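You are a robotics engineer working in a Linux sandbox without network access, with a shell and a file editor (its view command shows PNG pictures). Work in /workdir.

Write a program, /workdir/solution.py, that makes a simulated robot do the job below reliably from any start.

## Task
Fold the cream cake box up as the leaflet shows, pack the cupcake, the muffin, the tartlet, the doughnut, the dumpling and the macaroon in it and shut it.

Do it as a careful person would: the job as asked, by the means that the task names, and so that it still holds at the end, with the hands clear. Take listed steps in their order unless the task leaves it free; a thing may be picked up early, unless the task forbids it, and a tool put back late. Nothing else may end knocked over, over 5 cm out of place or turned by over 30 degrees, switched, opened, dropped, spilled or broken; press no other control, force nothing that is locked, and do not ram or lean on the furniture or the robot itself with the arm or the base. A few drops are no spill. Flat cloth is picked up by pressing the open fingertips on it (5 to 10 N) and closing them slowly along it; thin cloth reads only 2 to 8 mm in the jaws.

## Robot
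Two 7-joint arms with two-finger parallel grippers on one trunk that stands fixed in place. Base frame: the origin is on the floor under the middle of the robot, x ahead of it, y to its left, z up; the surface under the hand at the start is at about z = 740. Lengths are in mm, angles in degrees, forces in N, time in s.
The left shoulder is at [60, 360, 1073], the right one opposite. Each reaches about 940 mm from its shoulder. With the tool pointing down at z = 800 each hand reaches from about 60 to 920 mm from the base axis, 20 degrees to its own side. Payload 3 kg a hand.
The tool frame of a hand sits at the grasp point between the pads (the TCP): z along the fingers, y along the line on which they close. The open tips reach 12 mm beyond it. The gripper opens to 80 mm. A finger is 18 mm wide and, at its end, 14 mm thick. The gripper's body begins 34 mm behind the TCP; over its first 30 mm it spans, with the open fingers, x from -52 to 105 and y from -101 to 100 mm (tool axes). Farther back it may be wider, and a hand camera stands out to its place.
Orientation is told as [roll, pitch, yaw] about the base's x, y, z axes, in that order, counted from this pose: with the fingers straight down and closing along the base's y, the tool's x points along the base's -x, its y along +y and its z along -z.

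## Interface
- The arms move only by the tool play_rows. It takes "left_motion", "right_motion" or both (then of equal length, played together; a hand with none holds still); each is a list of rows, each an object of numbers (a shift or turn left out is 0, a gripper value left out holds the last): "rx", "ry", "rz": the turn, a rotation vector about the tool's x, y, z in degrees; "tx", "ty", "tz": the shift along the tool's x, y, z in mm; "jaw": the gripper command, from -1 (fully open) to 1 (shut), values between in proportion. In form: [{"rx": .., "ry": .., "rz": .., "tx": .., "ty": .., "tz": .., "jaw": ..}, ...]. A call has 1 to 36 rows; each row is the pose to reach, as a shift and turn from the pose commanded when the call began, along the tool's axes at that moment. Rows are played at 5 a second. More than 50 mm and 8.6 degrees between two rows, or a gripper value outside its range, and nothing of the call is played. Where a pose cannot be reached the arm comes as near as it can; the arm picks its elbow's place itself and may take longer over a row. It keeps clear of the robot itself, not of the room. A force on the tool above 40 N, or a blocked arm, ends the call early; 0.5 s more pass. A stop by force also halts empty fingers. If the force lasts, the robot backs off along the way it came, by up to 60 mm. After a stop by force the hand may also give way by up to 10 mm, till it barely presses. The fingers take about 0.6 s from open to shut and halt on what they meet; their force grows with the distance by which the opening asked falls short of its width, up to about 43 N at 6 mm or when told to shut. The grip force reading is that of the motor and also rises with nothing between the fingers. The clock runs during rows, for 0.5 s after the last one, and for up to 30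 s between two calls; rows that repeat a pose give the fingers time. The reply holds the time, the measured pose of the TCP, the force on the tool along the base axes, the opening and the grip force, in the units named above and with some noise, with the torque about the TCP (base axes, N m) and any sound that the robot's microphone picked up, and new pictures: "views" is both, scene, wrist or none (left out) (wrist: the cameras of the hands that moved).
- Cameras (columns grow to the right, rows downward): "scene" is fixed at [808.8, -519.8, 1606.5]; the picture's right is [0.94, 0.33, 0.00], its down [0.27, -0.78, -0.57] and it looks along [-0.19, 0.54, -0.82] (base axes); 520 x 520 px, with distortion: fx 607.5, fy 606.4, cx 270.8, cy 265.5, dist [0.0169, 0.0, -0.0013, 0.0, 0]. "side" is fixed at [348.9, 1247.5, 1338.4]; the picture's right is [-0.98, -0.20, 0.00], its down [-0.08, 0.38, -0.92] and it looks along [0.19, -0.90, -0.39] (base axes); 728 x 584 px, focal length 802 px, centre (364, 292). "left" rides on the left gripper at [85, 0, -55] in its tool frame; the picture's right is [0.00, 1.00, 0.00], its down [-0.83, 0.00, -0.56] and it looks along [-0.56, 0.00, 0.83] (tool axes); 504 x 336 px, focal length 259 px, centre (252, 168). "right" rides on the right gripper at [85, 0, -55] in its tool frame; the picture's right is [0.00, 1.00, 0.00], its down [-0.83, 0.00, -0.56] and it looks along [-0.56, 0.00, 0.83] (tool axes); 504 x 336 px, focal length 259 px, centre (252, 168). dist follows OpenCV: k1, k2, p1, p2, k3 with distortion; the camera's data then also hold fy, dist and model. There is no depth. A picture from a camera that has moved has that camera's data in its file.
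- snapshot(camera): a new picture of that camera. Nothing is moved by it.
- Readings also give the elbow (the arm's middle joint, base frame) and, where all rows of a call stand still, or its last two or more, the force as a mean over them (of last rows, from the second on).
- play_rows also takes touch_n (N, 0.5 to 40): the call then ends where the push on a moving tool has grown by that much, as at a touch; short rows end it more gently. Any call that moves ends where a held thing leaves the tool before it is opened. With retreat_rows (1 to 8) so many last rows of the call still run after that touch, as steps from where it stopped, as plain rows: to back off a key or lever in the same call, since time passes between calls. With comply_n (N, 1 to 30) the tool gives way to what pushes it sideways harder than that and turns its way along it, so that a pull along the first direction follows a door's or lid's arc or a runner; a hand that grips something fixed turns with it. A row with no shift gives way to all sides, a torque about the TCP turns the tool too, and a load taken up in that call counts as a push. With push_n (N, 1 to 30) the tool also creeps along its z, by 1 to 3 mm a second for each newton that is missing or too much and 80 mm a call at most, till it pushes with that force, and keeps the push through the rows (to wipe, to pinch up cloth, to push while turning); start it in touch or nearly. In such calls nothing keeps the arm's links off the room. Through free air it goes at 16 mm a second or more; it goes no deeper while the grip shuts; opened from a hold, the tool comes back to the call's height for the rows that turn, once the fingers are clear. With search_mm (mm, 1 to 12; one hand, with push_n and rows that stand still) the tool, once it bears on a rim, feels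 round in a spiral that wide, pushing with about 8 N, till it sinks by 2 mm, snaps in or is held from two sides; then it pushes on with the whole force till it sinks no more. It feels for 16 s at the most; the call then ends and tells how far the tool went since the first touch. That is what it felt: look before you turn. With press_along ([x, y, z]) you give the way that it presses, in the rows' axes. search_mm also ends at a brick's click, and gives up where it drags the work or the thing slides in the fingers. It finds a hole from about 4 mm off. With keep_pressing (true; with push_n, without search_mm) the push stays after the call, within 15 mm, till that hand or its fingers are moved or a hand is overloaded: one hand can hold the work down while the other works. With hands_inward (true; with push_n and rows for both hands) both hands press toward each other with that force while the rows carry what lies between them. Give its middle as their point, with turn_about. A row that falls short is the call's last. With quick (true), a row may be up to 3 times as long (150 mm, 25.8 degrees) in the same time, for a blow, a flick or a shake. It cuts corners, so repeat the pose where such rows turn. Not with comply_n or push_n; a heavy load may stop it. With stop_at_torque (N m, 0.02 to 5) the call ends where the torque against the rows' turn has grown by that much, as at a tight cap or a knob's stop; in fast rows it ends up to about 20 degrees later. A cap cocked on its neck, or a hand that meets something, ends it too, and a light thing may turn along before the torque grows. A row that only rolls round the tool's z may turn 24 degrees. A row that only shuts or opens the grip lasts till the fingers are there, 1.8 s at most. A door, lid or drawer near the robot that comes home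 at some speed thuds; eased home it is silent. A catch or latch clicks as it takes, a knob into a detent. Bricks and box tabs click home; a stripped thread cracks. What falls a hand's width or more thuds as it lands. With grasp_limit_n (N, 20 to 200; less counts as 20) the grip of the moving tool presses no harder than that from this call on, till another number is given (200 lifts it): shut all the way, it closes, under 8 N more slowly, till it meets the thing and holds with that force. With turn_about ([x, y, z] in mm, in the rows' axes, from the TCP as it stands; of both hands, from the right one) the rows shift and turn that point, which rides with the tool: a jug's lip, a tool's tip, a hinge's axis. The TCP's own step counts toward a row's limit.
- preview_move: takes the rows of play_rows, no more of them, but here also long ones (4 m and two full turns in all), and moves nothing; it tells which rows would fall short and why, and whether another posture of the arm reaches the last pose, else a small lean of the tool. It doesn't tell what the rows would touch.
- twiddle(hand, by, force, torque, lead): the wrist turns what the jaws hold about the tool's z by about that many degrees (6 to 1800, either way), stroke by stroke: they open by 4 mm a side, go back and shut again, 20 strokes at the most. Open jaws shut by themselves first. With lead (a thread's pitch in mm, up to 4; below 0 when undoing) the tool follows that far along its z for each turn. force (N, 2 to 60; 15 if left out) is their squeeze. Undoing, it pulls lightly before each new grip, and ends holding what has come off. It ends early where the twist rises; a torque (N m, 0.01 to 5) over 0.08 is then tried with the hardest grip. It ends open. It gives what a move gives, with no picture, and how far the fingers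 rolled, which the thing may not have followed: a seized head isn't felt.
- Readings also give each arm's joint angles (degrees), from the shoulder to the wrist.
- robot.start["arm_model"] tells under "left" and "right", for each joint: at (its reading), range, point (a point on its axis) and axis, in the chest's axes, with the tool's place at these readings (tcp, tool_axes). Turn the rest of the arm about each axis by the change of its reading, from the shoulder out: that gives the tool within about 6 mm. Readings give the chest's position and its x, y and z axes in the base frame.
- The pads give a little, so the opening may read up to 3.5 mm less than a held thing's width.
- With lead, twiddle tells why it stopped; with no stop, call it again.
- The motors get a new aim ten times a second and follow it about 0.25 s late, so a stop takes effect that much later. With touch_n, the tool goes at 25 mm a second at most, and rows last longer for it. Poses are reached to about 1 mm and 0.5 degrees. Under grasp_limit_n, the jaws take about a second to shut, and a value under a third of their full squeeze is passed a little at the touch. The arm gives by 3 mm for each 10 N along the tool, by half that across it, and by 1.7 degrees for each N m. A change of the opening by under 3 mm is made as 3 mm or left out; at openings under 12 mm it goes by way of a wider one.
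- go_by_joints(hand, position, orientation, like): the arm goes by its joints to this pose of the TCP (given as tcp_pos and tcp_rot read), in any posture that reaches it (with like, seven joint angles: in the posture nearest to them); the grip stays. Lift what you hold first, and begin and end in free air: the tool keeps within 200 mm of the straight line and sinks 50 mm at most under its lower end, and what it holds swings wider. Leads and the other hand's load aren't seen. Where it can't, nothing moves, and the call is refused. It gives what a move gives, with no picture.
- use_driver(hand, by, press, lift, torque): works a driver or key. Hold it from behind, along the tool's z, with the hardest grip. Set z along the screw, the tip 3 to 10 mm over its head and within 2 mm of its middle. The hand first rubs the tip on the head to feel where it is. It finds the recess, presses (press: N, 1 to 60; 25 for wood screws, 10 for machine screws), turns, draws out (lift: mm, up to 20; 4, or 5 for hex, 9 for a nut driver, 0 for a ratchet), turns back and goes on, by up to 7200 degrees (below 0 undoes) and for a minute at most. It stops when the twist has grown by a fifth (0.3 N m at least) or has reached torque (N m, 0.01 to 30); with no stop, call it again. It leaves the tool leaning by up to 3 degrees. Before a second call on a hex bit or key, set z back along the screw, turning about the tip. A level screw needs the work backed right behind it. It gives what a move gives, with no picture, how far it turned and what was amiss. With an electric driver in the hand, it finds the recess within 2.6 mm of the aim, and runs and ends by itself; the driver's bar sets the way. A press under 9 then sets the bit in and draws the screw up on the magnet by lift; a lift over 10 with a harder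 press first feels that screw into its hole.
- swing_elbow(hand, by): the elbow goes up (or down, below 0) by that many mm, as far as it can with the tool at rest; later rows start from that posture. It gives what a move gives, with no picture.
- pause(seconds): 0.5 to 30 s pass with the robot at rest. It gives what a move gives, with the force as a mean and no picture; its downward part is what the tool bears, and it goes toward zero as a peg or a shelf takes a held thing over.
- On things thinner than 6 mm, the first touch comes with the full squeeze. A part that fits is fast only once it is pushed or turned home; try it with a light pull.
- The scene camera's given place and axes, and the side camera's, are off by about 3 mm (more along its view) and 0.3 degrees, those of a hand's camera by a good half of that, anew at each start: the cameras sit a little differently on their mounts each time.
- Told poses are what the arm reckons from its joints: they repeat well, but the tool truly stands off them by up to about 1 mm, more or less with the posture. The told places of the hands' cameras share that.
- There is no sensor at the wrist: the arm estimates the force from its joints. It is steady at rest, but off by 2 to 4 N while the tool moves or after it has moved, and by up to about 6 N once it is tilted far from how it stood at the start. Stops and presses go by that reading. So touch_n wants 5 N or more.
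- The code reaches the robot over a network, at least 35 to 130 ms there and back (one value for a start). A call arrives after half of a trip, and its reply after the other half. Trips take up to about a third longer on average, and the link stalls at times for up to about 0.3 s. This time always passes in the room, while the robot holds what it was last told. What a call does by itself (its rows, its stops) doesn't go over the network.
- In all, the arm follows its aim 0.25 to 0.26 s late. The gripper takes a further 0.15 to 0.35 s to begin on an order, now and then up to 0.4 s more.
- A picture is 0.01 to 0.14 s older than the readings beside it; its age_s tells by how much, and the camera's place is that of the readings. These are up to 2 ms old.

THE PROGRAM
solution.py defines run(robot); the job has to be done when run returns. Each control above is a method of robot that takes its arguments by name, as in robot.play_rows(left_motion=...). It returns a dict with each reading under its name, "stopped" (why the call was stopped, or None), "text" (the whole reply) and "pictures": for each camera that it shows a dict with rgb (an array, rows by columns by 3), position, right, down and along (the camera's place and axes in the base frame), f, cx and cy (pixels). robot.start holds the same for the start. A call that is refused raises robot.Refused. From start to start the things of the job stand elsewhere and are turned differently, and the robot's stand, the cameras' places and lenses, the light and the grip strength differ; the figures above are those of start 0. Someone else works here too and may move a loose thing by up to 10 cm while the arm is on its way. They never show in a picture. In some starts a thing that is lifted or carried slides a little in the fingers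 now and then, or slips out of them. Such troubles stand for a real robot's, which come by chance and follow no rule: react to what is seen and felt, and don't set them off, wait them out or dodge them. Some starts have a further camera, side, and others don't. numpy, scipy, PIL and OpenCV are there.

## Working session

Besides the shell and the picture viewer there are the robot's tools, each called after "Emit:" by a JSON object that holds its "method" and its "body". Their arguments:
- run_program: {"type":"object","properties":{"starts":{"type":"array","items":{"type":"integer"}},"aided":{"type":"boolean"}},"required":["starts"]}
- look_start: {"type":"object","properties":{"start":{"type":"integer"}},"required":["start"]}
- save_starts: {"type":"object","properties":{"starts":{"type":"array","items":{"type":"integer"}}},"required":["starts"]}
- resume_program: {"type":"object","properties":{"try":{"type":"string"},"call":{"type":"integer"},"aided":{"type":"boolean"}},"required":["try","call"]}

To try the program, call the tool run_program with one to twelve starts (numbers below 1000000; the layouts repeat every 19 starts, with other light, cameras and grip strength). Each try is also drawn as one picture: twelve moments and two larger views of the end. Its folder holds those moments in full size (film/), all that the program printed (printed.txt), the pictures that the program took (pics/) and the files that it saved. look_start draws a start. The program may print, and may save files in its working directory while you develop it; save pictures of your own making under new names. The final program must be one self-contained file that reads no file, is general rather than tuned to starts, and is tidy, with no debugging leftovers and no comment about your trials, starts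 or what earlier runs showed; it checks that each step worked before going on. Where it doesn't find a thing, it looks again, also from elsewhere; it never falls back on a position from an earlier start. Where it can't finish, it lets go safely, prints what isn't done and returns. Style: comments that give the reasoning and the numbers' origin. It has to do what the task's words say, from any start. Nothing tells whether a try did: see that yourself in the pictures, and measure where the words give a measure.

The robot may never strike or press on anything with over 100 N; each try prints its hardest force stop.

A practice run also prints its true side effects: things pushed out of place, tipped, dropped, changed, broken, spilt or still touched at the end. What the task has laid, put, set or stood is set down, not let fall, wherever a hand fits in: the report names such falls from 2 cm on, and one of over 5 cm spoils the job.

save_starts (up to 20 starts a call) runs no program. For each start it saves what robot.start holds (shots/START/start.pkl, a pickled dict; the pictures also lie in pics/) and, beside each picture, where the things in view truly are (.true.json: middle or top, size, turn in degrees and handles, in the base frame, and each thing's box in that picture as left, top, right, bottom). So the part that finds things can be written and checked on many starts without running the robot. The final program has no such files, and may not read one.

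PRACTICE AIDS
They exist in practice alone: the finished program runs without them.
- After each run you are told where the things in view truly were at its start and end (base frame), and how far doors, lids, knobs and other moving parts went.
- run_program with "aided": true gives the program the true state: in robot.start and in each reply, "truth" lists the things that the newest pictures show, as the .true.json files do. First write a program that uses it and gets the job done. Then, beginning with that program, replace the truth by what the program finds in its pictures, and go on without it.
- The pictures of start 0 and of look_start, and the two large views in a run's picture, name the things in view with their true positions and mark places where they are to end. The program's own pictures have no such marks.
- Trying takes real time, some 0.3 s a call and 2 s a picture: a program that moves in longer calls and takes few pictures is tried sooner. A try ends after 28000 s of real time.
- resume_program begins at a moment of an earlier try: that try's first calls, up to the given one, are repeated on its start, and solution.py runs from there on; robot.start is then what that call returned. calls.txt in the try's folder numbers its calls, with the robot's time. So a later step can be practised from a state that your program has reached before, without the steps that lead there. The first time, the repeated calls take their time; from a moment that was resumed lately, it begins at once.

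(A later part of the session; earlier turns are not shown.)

```bash
cd /workdir; cat dev/mk.py dev/harness.py dev/y1.py dev/y2.py dev/lg.sh dev/lib.py dev/ed.py
```

```text
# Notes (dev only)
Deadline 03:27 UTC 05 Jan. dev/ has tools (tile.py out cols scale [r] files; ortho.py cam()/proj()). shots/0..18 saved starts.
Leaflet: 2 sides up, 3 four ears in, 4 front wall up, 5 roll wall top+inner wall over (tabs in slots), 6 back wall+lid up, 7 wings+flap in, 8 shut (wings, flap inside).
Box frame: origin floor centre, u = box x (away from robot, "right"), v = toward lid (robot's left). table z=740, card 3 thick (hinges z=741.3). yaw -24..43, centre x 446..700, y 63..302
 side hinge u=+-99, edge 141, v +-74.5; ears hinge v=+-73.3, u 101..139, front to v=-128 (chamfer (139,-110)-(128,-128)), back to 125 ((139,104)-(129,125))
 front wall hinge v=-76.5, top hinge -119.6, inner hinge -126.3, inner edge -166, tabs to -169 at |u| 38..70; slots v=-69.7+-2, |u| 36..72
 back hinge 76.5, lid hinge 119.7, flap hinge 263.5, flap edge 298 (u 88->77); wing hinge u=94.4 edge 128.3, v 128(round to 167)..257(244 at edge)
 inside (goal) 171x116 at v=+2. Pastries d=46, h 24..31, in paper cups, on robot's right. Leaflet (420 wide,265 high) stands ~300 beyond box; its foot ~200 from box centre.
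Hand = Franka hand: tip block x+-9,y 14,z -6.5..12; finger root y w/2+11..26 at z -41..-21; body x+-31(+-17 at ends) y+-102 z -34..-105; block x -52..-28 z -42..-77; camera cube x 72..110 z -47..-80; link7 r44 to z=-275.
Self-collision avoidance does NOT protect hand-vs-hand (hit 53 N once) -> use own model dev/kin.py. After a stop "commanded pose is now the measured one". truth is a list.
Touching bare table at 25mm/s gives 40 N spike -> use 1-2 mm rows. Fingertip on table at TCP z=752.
Top view (dev/top.py): leaflet can be 45 mm from right side; pastries 10 mm from front tabs or beside right side (start 2); table edge 0-120 mm from left side.
When a row falls short (self-collision margin ~42 mm in my sphere model) commanded pose becomes the reached one.
Exp: closed finger x-face pushing edge 8N + lift => slips (only 3 deg). Blank creeps under one-point hold.
Right arm reach (vertical tool) ~800 from its shoulder (60,-360): often can't reach far/back part of box -> prefer ONE-hand methods.
# mk.py experiment [run_folder mark_index]  -> builds solution.py (dev version); prints call number for resume
import sys,glob,pickle,base64,os
src=''.join(open(f).read() for f in sorted(glob.glob('/workdir/src/[a-y]_*.py')))
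st=None
if len(sys.argv)>2:
    d=glob.glob(f'/workdir/runs/{sys.argv[2]}')[0]
    st=pickle.load(open(d+'/marks.pkl','rb'))[int(sys.argv[3])]
    n=[l.split()[0] for l in open(d+'/calls.txt') if l.split()[0].isdigit() and float(l.split()[1])<=st['t']+0.051 and 'snapshot' not in l and 'preview' not in l]
    print('resume',os.path.basename(d),'call',n[-1],st['name'])
s='\nimport pickle,base64\nSTATE=pickle.loads(base64.b64decode(%r))\n'%base64.b64encode(pickle.dumps(st))
open('/workdir/solution.py','w').write(src+s+open('/workdir/dev/harness.py').read()+open(f'/workdir/dev/{sys.argv[1]}.py').read())

# ---- dev harness
import pickle, time
np.set_printoptions(suppress=True, linewidth=200, precision=1)
KEEP=('mounts','table','leaflet','loose','boxed','things','guesses','clicks')
FOOD=('cupcake','muffin','tartlet','doughnut','dumpling','macaroon')
SHORT=lambda k:''.join(w[0] for w in k.split()).upper() if ' ' in k else k
def log(*a):
    with open('log.txt','a') as f: print(*a,file=f)
class Dev(Job):
    def __init__(s,robot):
        if 'arm_model' not in robot.start: robot.start['arm_model']=STATE['arm_model']
        super().__init__(robot); s.marks=[]; s.t0=time.time(); s.T={}; s.nl=0; s.shown=[]
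        if STATE:
            s.aim={h:Pose(*p) for h,p in STATE['aim'].items()}; s.box=Box(*STATE['box']); s.__dict__.update(STATE['keep'])
            h=STATE['holder']; s.holder=h and Option(h[0],[Pose(*h[1])],0,h[2])
    def state(s,name=''):
        h=s.holder
        return pickle.loads(pickle.dumps(dict(name=name,t=s.reply['time_s'],aim={k:tuple(v) for k,v in s.aim.items()},box=s.box and (*s.box.origin[:2],s.box.yaw,s.box.angles),keep={k:getattr(s,k) for k in KEEP},holder=h and (h.hand,tuple(h.poses[0]),h.how),arm_model=s.robot.start['arm_model'],reply={k:v for k,v in s.reply.items() if k not in('pictures','truth')})))
    def mark(s,name):
        s.marks.append(s.state(name)); pickle.dump(s.marks,open('marks.pkl','wb'))
    def views(s,*names):
        out=[]; s.T={}
        for n in names:
            r=s.robot.snapshot(camera=n); t=r.get('truth') or []; t=t if isinstance(t,list) else t['things']
            s.T.update({x['name'].replace('cream cake box ',''):x for x in t}); out.append(View(n,r['pictures'][n],s.mounts[n]))
        s.nl+=1; pickle.dump(dict(pics={v.name:v.picture for v in out},T=s.T,state=s.state()),open(f'v{s.nl:03}.pkl','wb'))
        return out
    def errors(s):
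        T=s.T; o=''
        if 'cream cake box' in T:
            b=T['cream cake box']; e=np.r_[-s.box.local(np.r_[b['centre'][:2],740])[:2],s.box.yaw-b['yaw']]
            if abs(e).max()>1.6 or b['tilt']: o+=f" POSE ERR {e} tilt {b['tilt']}"
        bad={SHORT(k):(round(s.box.angles[k]),t['now']) for k,t in T.items() if 'now' in t and abs(t['now']-s.box.angles[k])>(4 if 'ear' not in k and k not in FRONT[1:] else 9)}
        P=s.loose+s.boxed; pe=[(f,round(min([np.linalg.norm(p-T[f]['centre'][:2]) for p in P]+[999]))) for f in FOOD if f in T]
        pe=[x for x in pe if x[1]>6]
        return o+(f' ANG ERR {bad}' if bad else '')+(f' FOOD ERR {pe}' if pe else '')
    def confirm(s,h):
        b=s.box; super().confirm(h); log(' confirm v%d'%s.nl,b.local(s.box.origin)[:2],round(s.box.yaw-b.yaw,1),s.errors())
    def survey(s):
        super().survey(); print('survey',s.box.origin[:2],round(s.box.yaw,1),len(s.loose),s.errors()); s.mark('survey')
    def attempt(s,stroke,*a):
        b=s.box; tag=stroke.__name__+' '+' '.join(SHORT(x) for x in a if isinstance(x,str)); log('==',len(s.marks),tag)
        super().attempt(stroke,*a)
        ch=' '.join(f'{SHORT(k)}={v:.0f}' for k,v in s.box.angles.items() if abs(v-b.angles[k])>2.5); mv=np.r_[b.local(s.box.origin)[:2],s.box.yaw-b.yaw]
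        line=f"{len(s.marks)} {tag} t{s.reply['time_s']:.0f} v{s.nl}: {ch}"+(f' moved {mv.round()}' if abs(mv).max()>3 else '')+(f' food {len(s.loose)}+{len(s.boxed)}' if len(s.loose)!=6 else '')+s.errors()
        print(line); log(line,'real',round(time.time()-s.t0)); s.mark(tag)
    def play(s,rows,step=45,**k):
        try: super().play(rows,step,**k)
        finally:
            for h in rows:
                p=s.pose(h); F=s.force(h)
                if s.box and (np.linalg.norm(F)>4.5 or p.p[2]<790): log(' ',h[0],s.reply['time_s'],s.box.local(p.p),'e',(p.p-rows[h][-1].p)@s.box.axes,'F',F@s.box.axes,'w',p.w,s.reply[h+'_grip_force'],'| oF',s.force(OTHER[h])@s.box.axes)
    def take(s,reply,moved=()):
        ex=[l for l in reply['text'].split('\n') if l and not l.startswith(('time_s','left_','right_','chest','stops so','left joints','right joints'))]
        if ex: log('  TXT',str(ex)[:160])
        super().take(reply,moved)
    def rehearse(s,legs):
        rb=s.robot; txt=[]
        class W:
            Refused=rb.Refused
            def preview_move(_,**k):
                try: r=rb.preview_move(**k)
                except rb.Refused as e: txt.append(str(e)); raise
                txt.append(str(len(k['left_motion']))+' rows '+r['text'].replace('\n',' ').replace('the arm would meet','').replace('would fall short','')); return r
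        s.robot=W()
        try: ok=super().rehearse(legs)
        finally: s.robot=rb
        d=lambda h,p:(h[0],s.box.local(p.p).round().astype(int).tolist(),round(s.arms[h].yaw(p)-s.box.yaw),round(np.degrees(np.arcsin(p.R[2,0]))))
        if not ok: log('  (rehearsal failed)',[d(h,w[-1]) for h,w in legs[-2:]],txt[0][:260])
        return ok
    def set_up(s,*a):
        t=time.process_time(); c=super().set_up(*a)
        d=lambda o:(o.hand,round(s.arms[o.hand].yaw(o.poses[0])-s.box.yaw),round(np.degrees(np.arcsin(o.poses[0].R[2,0]))))
        log('  PAIR',d(c),s.box.local(c.poses[0].p).round(),'hold',d(s.holder),s.holder.how,round(time.process_time()-t,1),'s cpu')
        return c
    def see(s,*cams,tag=''):
        T={}
        for n in cams:
            t=s.robot.snapshot(camera=n).get('truth') or []; T.update({SHORT(x['name'].replace('cream cake box ','')):round(x['now']) for x in t if 'now' in x})
        old=s.__dict__.setdefault('seen',{}); h=cams[0]; p=s.pose(h)
        print(tag,s.box.local(p.p).round()[1 if abs(s.box.local(p.p)[0])<25 else 0:],'F',(s.force(h)@s.box.axes).round(),'w',p.w,' '.join(f'{k}={v}' for k,v in T.items() if old.get(k,0)!=v)); old.update(T)
def run(robot):
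    d=Dev(robot)
    try:
        if not STATE: d.keep_looking(d.survey)
        d.fold_up(); d.pack(); d.shut()
    except Unfinished as e: print('UNFINISHED',e)
class X(Dev):
    def views(s,*n):
        v=super().views(*n); global TT; TT={**TT,**{f:s.T[f] for f in FOOD if f in s.T}}; return v
    def grip_lightly(s,h,p):
        super().grip_lightly(h,p); f=min(FOOD,key=lambda f:np.linalg.norm(p.p[:2]-TT[f]['centre'][:2]))
        print('  ',f,h,((p.p-TT[f]['centre'])@p.R)[:2],s.aim[h].w,s.pose(h).w,s.reply[h+'_grip_force'])
TT={}
def find_boxed(views,box):
    return [np.array(t['centre'][:2]) for t in TT.values() if (abs(box.local(np.array(t['centre'])))<[90,70,25]).all()]
def run(robot):
    d=X(robot)
    d.fold_up(); d.pack(); d.shut()
#!/bin/bash
# lg.sh run from to
sed -n "/^== $2 /,/^${3:-$2} /p" /workdir/runs/$1/log.txt | grep -v "rehearsal failed" | sed 's/  */ /g; s/\[ /[/g; s/ \]/]/g' | cut -c1-${4:-150}
import glob,pickle,json,time,sys
exec(''.join(open(f).read() for f in sorted(glob.glob('/workdir/src/[a-y]_*.py'))))
np.set_printoptions(suppress=True,linewidth=200,precision=1)
def draw(view,shapes,sc=1.5,pts=()):
    im=cv2.resize(np.ascontiguousarray(np.asarray(view.picture['rgb'])[...,::-1]),None,fx=sc,fy=sc,interpolation=cv2.INTER_CUBIC)
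    for sh in shapes:
        px=view.project(np.vstack(sh)); mix,out=view.silhouette(sh,px); P=mix@np.nan_to_num(px); e=view.edges(P,out,3)
        for q,x in zip(P,e): cv2.circle(im,tuple(int(round(v)) for v in (q+.5)*sc-.5),1,(255,0,0) if abs(x)<1.2 else (0,0,255),-1)
    for p in pts:
        for q in view.project(p):
            if np.isfinite(q).all(): cv2.circle(im,tuple(int(round(v)) for v in (q+.5)*sc-.5),1,(255,0,255),-1)
    return im
def tile(ims,cols,f='/workdir/dev/a.png'):
    H=max(i.shape[0] for i in ims); W=max(i.shape[1] for i in ims)
    ims=[cv2.copyMakeBorder(i,0,H-i.shape[0],0,W-i.shape[1],0) for i in ims]
    while len(ims)%cols: ims.append(ims[0]*0)
    cv2.imwrite(f,np.vstack([np.hstack(ims[i:i+cols]) for i in range(0,len(ims),cols)]))
def shot(n,cams=('scene','left','right')):
    s=pickle.load(open(f'/workdir/shots/{n}/start.pkl','rb')); T={t['name']:t for c in('scene','side','left','right') for t in json.load(open(f'/workdir/shots/{n}/pics/000_{c}.true.json'))['things']}
    return [View(c,s['pictures'][c],np.zeros(6)) for c in cams],T,s
FOOD=('cupcake','muffin','tartlet','doughnut','dumpling','macaroon')
def load(run,v):
    d=pickle.load(open(f'/workdir/runs/{run}/v{v:03}.pkl','rb')); st=d['state']
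    class R:
        Refused=KeyError
        start=dict(st['reply'],arm_model=st['arm_model'])
        def preview_move(s,**k): return {'text':''}
    s=Job(R()); s.aim={h:Pose(*p) for h,p in st['aim'].items()}; s.box=Box(*st['box']); s.__dict__.update(st['keep'])
    return s,[View(n,p,s.mounts[n]) for n,p in d['pics'].items()],d['T']
def sub(f,*ps):
    f='/workdir/'+f; s=open(f).read()
    for a,b in ps:
        assert a in s,(f,a); s=s.replace(a,b)
    open(f,'w').write(s)
def cut(f,a,b,new):
    f='/workdir/'+f; s=open(f).read(); i=s.index(a); j=s.index(b,i) if b else len(s); open(f,'w').write(s[:i]+new+s[j:])
```

```bash
cd /workdir && cat dev/dry.py; ls runs | tail -12; tail -70 runs/094_start4/log.txt | sed 's/  */ /g; s/\[ /[/g; s/ \]/]/g' | cut -c1-170
```

```text
# dry run of planning on saved starts: strokes are taken to succeed
import sys,os
G={}; exec(open('/workdir/solution.py').read(),G); globals().update({k:v for k,v in G.items() if not k.startswith('__')})
class Fake:
    Refused=KeyError
    def __init__(s,n):
        s.start=pickle.load(open(f'/workdir/shots/{n}/start.pkl','rb')); s.r=dict(s.start); s.r['text']=''; s.r['stopped']=None
    def preview_move(s,**k): return s.r
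    def pause(s,**k): s.r['time_s']+=k['seconds']; return s.r
    def play_rows(s,**k):
        for h in HANDS:
            if h+'_motion' not in k: continue
            p=np.array(s.r[h+'_tcp_pos']); R=Rotation.from_euler('xyz',s.r[h+'_tcp_rot'],degrees=True).as_matrix()@DOWNWARD; P0,S0=p,R
            for w in k[h+'_motion']:
                P=p+R@[w['tx'],w['ty'],w['tz']]; S=R@Rotation.from_rotvec([w['rx'],w['ry'],w['rz']],degrees=True).as_matrix()
                assert np.linalg.norm(P-P0)<50 and np.degrees(Rotation.from_matrix(S0.T@S).magnitude())<8.6,(P-P0,np.degrees(Rotation.from_matrix(S0.T@S).magnitude()))
                P0,S0=P,S; s.r[h+'_grip_width']=40*(1-w['jaw'])
            s.r[h+'_wrist_force']=[0,0,25]; s.r[h+'_grip_force']=2; s.r[h+'_tcp_pos']=P; s.r[h+'_tcp_rot']=Rotation.from_matrix(S@DOWNWARD).as_euler('xyz',degrees=True); n=len(k[h+'_motion'])
        s.r['time_s']=round(s.r['time_s']+0.6+n/5,1)
        return s.r
class Dry(Dev):
    def survey(s):
        V=[View(n,s.robot.start['pictures'][n],s.mounts[n]) for n in CAMERAS]
        s.box=fit_box(V,search_box(V,Box(570,150,0),(200,200,56)),mounts=True); s.note_leaflet(V); s.table=find_table(V); s.note_pastries(V); s.look_round(300); s.look_out(); s.after={}
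    def views(s,*n): return [None]*2
    def centre_on(s,h,pose):
        s.src=pose.p[:2]; s.avoid([p for p in s.loose+s.boxed if np.linalg.norm(p-pose.p[:2])>CUP]); return pose
    def go_for_pastry(s):
        h,a,b=super().go_for_pastry(); s.dst=b.p; print(' ',h[0],round(np.degrees(np.arcsin(a.R[2,0]))),round(s.arms[h].yaw(b)-s.box.yaw),s.box.local(b.p)[:2].round(),end=''); return h,a,b
    def pack_one(s):
        super().pack_one(); s.loose=[p for p in s.loose if np.linalg.norm(p-s.src)>5]; (s.boxed if s.dst[2]>762 else s.loose).append(s.dst[:2]); s.avoid(s.loose+s.boxed)
    def shut_lid(s): super().shut_lid(); print(' shut',s.box.origin[:2],round(s.box.yaw),end='')
    def mark(s,n): s.marks.append(0)
    def confirm(s,h): return [None]*2
    def lean_in(s,*a): pass
    def look(s): s.box=s.box.bent(s.after); s.after={}; s.look_out()
    def slide(s,p): super().slide(p); s.box=Box(*p,s.box.angles); print(' ->',p.round(),end='')
    def set_up(s,st,moving,*a):
        c=super().set_up(st,moving,*a); s.after={k:max(3,.63*(v-7.4)) for k,v in moving.items()}
        if moving.get('front wall')==90: s.after={**moving,'left side':89,'right side':89,'left front ear':90,'right front ear':90}
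        if moving.get('back wall') in (0,8): s.after.update({'back wall':8,'lid':0})
        if moving.get('back wall',0)>80: s.after={'back wall':52,'lid':20} if moving['lid']>20 else {'back wall':45,'lid':5}
        return c
    def attempt(s,stroke,*a):
        b=s.box; Job.attempt(s,stroke,*a)
        log('==',stroke.__name__,a)
if os.path.exists('/workdir/dev/dry2.py'): exec(open('/workdir/dev/dry2.py').read())
G['Dev']=Dry
os.chdir('/tmp'); open('log.txt','w')
for n in sys.argv[1:]:
    print('=====',n,end=''); r=Fake(int(n)); t=time.time(); G['run'](r); print(' t',r.r['time_s'],'cpu',round(time.time()-t),flush=True)
087_start15
088_start0
088_start15
088_start4
089_start4
090_start0
090_start15
090_start4
091_start4
092_start4
093_start0
094_start4
 r 479.8 [0.1 -121.3 33.9] e [2.4 -5.8 0.2] F [2.5 -15.3 3.6] w 78.2 6.2 | oF [1.2 13.5 29.3]
 l 479.8 [1. 55.8 17.1] e [3.9 5.8 11.8] F [1.2 13.5 29.3] w 0.0 20.3 | oF [2.5 -15.3 3.6]
 r 480.6 [0.1 -121.1 34.] e [2.7 -6.7 0.1] F [2.1 -17.1 4.7] w 78.5 6.7 | oF [1.3 13.2 29.2]
 l 480.6 [1. 55.8 17.1] e [3.9 5.8 11.8] F [1.3 13.2 29.2] w 0.0 20.8 | oF [2.1 -17.1 4.7]
 r 481.9 [-0.2 -115.5 46.4] e [2.3 -4.6 0.4] F [2. -10.7 1.3] w 77.5 4.3 | oF [0.8 12.9 29.6]
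 r 482.9 [-0.6 -112. 47.8] e [2.7 -4.7 1.] F [3. -12.4 2.2] w 77.2 3.7 | oF [0.5 13.1 30.1]
 l 482.9 [1. 55.8 17.2] e [3.9 5.8 11.9] F [0.5 13.1 30.1] w 0.0 20.8 | oF [3. -12.4 2.2]
 r 483.9 [-1.3 -108. 49.4] e [2.7 -3.5 2.] F [3.9 -11.2 3.6] w 77.2 3.5 | oF [0.6 12.7 29.8]
 l 483.9 [0.9 55.7 17.2] e [3.8 5.7 11.9] F [0.6 12.7 29.8] w 0.0 20.9 | oF [3.9 -11.2 3.6]
 r 484.8 [-1.5 -104.9 50.6] e [3.3 -3.8 2.5] F [5. -11.1 4.] w 77.2 3.7 | oF [0.2 12.8 30.2]
 l 484.8 [0.8 55.7 17.2] e [3.7 5.7 11.9] F [0.2 12.8 30.2] w 0.0 20.6 | oF [5. -11.1 4.]
 r 488.2 [-4. -75.8 81.6] e [0.8 -1.1 -0.3] F [-0.7 -7.1 -2.3] w 76.6 1.2 | oF [-0.3 9.9 30.]
 l 494.4 [0.2 53.9 17.2] e [2.5 -3. 12.4] F [-0.2 -5.8 31.6] w 0.0 20.1 | oF [0.1 0.7 -2.6]
 l 497.3 [-0.1 54.3 24.5] e [-0.2 0.4 -0.7] F [-1.3 0.1 0.1] w 0.0 21.8 | oF [-0.7 -1. -1.3]
6 fold_front t506 v14: FW=17 WT=13 IW=9 ANG ERR {'WT': (13, 26.5)} real 288
== 7 fold_front 
 l 512.6 [-0.2 100.4 28.4] e [-0.2 0.2 -0.4] F [-0.2 -1.3 0.4] w 0.0 23.1 | oF [0.7 -1.7 0.8]
 l 519.5 [-0.6 100. 16.8] e [3.4 -0.7 12.] F [0. -2.7 31.2] w 0.0 23.5 | oF [-0. -2.9 1.8]
 confirm v15 [1. 0.1] 0.3 ANG ERR {'WT': (13, 26.5)}
 PAIR ('right', 180, 0) [-2. -192. 74.] hold ('left', -90, -17) (0, 105) 2.6 s cpu
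 r 520.9 [0.1 -192.1 47.3] e [0.1 -0.3 0.1] F [-0.3 -2.9 0.7] w 28.1 0.1 | oF [-0.4 -2.8 31.6]
 r 524.3 [0.5 -65.9 63.] e [0.5 0.8 4.] F [2.4 -2.5 7.3] w 28.4 0.1 | oF [0. -2.5 31.7]
 r 527.6 [0.8 -64.7 26.] e [0.8 -0.4 4.] F [1.3 -4.1 9.5] w 26.7 3.2 | oF [0.4 -2.7 30.9]
 r 531.6 [0.7 -69.8 25.3] e [0.7 3.8 3.3] F [2.1 5.4 3.7] w 18.5 23.9 | oF [0.1 -2.7 31.3]
 r 533.4 [0.7 -69.7 25.4] e [0.7 3.9 11.4] F [-1.5 -0.4 19.1] w 18.2 22.5 | oF [0.8 -2.6 30.5]
 r 536.1 [-0. -66.5 21.8] e [-0. -0.2 -0.2] F [-1. -1.4 -0.6] w 24.8 2.7 | oF [-0.1 -2.6 31.3]
 r 542.1 [-0.2 -71.8 59.1] e [2.8 4.8 13.6] F [3.4 3. 24.2] w 0.0 21.8 | oF [-0.1 -2.8 33.4]
 l 546.4 [-1.1 99.8 24.3] e [0. 0. -0.5] F [-1.7 -1.5 -0.4] w 0.0 23.8 | oF [-0. -3.3 -0.1]
7 fold_front t556 v16: FW=45 WT=42 IW=62 LS=85 RS=82 ANG ERR {'IW': (62, 45.2), 'WT': (42, 54.3)} real 348
== 8 fold_front 
 l 562.5 [0.2 99.8 28.1] e [0.2 -0.3 -0.7] F [-1.6 -1.1 1.4] w 0.0 23.7 | oF [-0.3 -2.7 -0.7]
 l 569.4 [-0.3 100.1 17.] e [3.8 -0.6 12.2] F [2.3 -2.4 32.4] w 0.0 23.6 | oF [1. -3.3 1.3]
 confirm v17 [-0.4 0.4] -0.2 ANG ERR {'IW': (62, 45.2), 'WT': (42, 54.3)}
 PAIR ('right', 180, 0) [1. -116. 83.] hold ('left', -90, -17) (0, 105) 2.9 s cpu
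 r 572.2 [0. -66.5 62.7] e [0. 0.2 3.7] F [-0.5 -3.2 9.3] w 28.4 1.3 | oF [2.9 -2.9 31.7]
 TXT ['stopped in row 10 (right hand): the force on the tool passed its limit at 46 N (the readings are from after the stop); the commanded pose is now the measured 
 r 574.6 [1. -60.5 58.8] e [1. 3.8 36.8] F [-1.4 -1.2 5.2] w 28.4 0.3 | oF [-1. 0.5 4.3]
 l 575.8 [0.5 100.6 24.3] e [-0.5 0.3 -1.2] F [-1.4 -0.8 -1.] w 0.0 24.0 | oF [-2. -1.5 6.4]
8 fold_front t585 v18: FW=48 WT=64 IW=58 ANG ERR {'IW': (58, 45.2), 'WT': (64, 54.3), 'LFE': (74, 83.3)} real 378
== 9 fold_front 
 l 591.6 [0. 99.9 27.5] e [0. -0.3 -1.3] F [-1.3 -1. 1.6] w 0.0 23.4 | oF [0.6 -2.3 -1.6]
 l 598.5 [-0.6 99.8 16.9] e [3.5 -0.9 12.1] F [0.1 -1.8 36.2] w 0.0 23.7 | oF [-0.9 -0.8 2.]
 confirm v19 [0.2 0.9] -0.0 ANG ERR {'IW': (58, 45.2), 'WT': (64, 54.3), 'LFE': (74, 83.3)}
 PAIR ('right', 180, 0) [-0. -108. 74.] hold ('left', -90, -17) (0, 105) 3.2 s cpu
 r 599.5 [-0.2 -106.8 60.1] e [-0.2 0.3 1.6] F [-1.1 -3.8 10.5] w 28.4 0.1 | oF [0.7 -1.8 35.5]
 r 600.9 [0.3 -68.1 58.8] e [0.3 -1.4 -0.2] F [-0.8 -5.9 4.5] w 29.0 1.5 | oF [0.5 -1.9 35.8]
 TXT ['stopped in row 9 (right hand): the force on the tool passed its limit at 46 N (the readings are from after the stop); the commanded pose is now the measured o
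 r 603.1 [1. -60.7 60.4] e [1. 3.6 38.4] F [-0.4 -4.8 3.7] w 28.7 0.7 | oF [-2.3 0.8 5.2]
 l 604.2 [0. 99.4 23.9] e [-0.3 -0. -1.5] F [-2.6 -0.6 0.8] w 0.0 23.3 | oF [-1.2 -5.1 5.]
9 fold_front t613 v20: FW=51 WT=75 IW=23 moved [1. 12. -0.] ANG ERR {'IW': (23, 45.2), 'WT': (75, 54.3)} real 406
== 10 fold_front 
 l 619.8 [-0.4 100.3 27.9] e [-0.4 0.2 -0.9] F [-1.4 -0.6 2.1] w 0.0 23.8 | oF [0.7 -0.2 0.7]
 l 626.5 [-0.8 100.1 16.9] e [3.2 -0.5 12.1] F [-1.2 -0.6 33.7] w 0.0 23.4 | oF [-0.1 -0.3 -0.2]
 confirm v21 [-0. -0.3] -0.1 ANG ERR {'IW': (23, 45.2), 'WT': (75, 54.3), 'LFE': (74, 83.3)}
 PAIR ('right', 180, 0) [0. -108. 85.] hold ('left', -90, -17) (0, 105) 2.8 s cpu
 r 629.2 [0.4 -66.6 61.] e [0.4 0.1 2.] F [1.2 -4.4 10.4] w 28.7 1.0 | oF [-0.7 -0.6 33.4]
 TXT ['stopped in row 8 (right hand): the force on the tool passed its limit at 41 N (the readings are from after the stop); the commanded pose is now the measured o
 r 631.3 [1.3 -61.4 58.7] e [1.3 2.9 36.7] F [0.5 -4.2 6.1] w 28.7 0.3 | oF [-2. 0.2 5.4]
 l 632.5 [-0. 101. 24.4] e [-0.2 -0.2 -0.8] F [-1.4 -0.4 0.2] w 0.0 22.9 | oF [-0.3 -4.5 7.4]
10 fold_front t641 v22: FW=48 WT=69 IW=32 ANG ERR {'IW': (32, 45.2), 'WT': (69, 54.3), 'LFE': (74, 83.4)} real 437
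== 11 fold_front 
 l 648.1 [0.1 100.2 27.4] e [0.1 0. -1.4] F [-2.4 -0.3 0.9] w 0.0 23.1 | oF [0.3 -1.5 0.1]
 l 654.9 [-0.2 99.4 17.1] e [3.9 -1.2 12.3] F [0.1 -1. 32.7] w 0.0 23.9 | oF [-1.7 -2.2 1.5]
 confirm v23 [0.2 0.5] -0.0 ANG ERR {'IW': (32, 45.2), 'WT': (69, 54.3), 'LFE': (74, 83.3)}
 PAIR ('right', 180, 0) [-0. -111. 84.] hold ('left', -90, -17) (0, 105) 3.0 s cpu
 r 657.4 [-0.5 -66.6 61.7] e [-0.5 0.1 2.7] F [-1.4 -4.1 9.9] w 28.7 0.8 | oF [-0. -1.2 33.]
 TXT ['stopped in row 9 (right hand): the force on the tool passed its limit at 47 N (the readings are from after the stop); the commanded pose is now the measured o
 r 659.6 [0.8 -61.2 58.8] e [0.8 3.1 36.8] F [-0.4 -3.8 6.7] w 28.7 0.2 | oF [-0.7 -0.1 3.9]
 l 660.8 [0.1 99.7 24.] e [-0.4 -0.1 -1.4] F [-1.8 -0.6 1.] w 0.0 23.8 | oF [-0.4 -3.4 6.6]
11 fold_front t670 v24: ANG ERR {'IW': (31, 45.2), 'WT': (71, 54.3), 'LFE': (74, 83.3)} real 466
```

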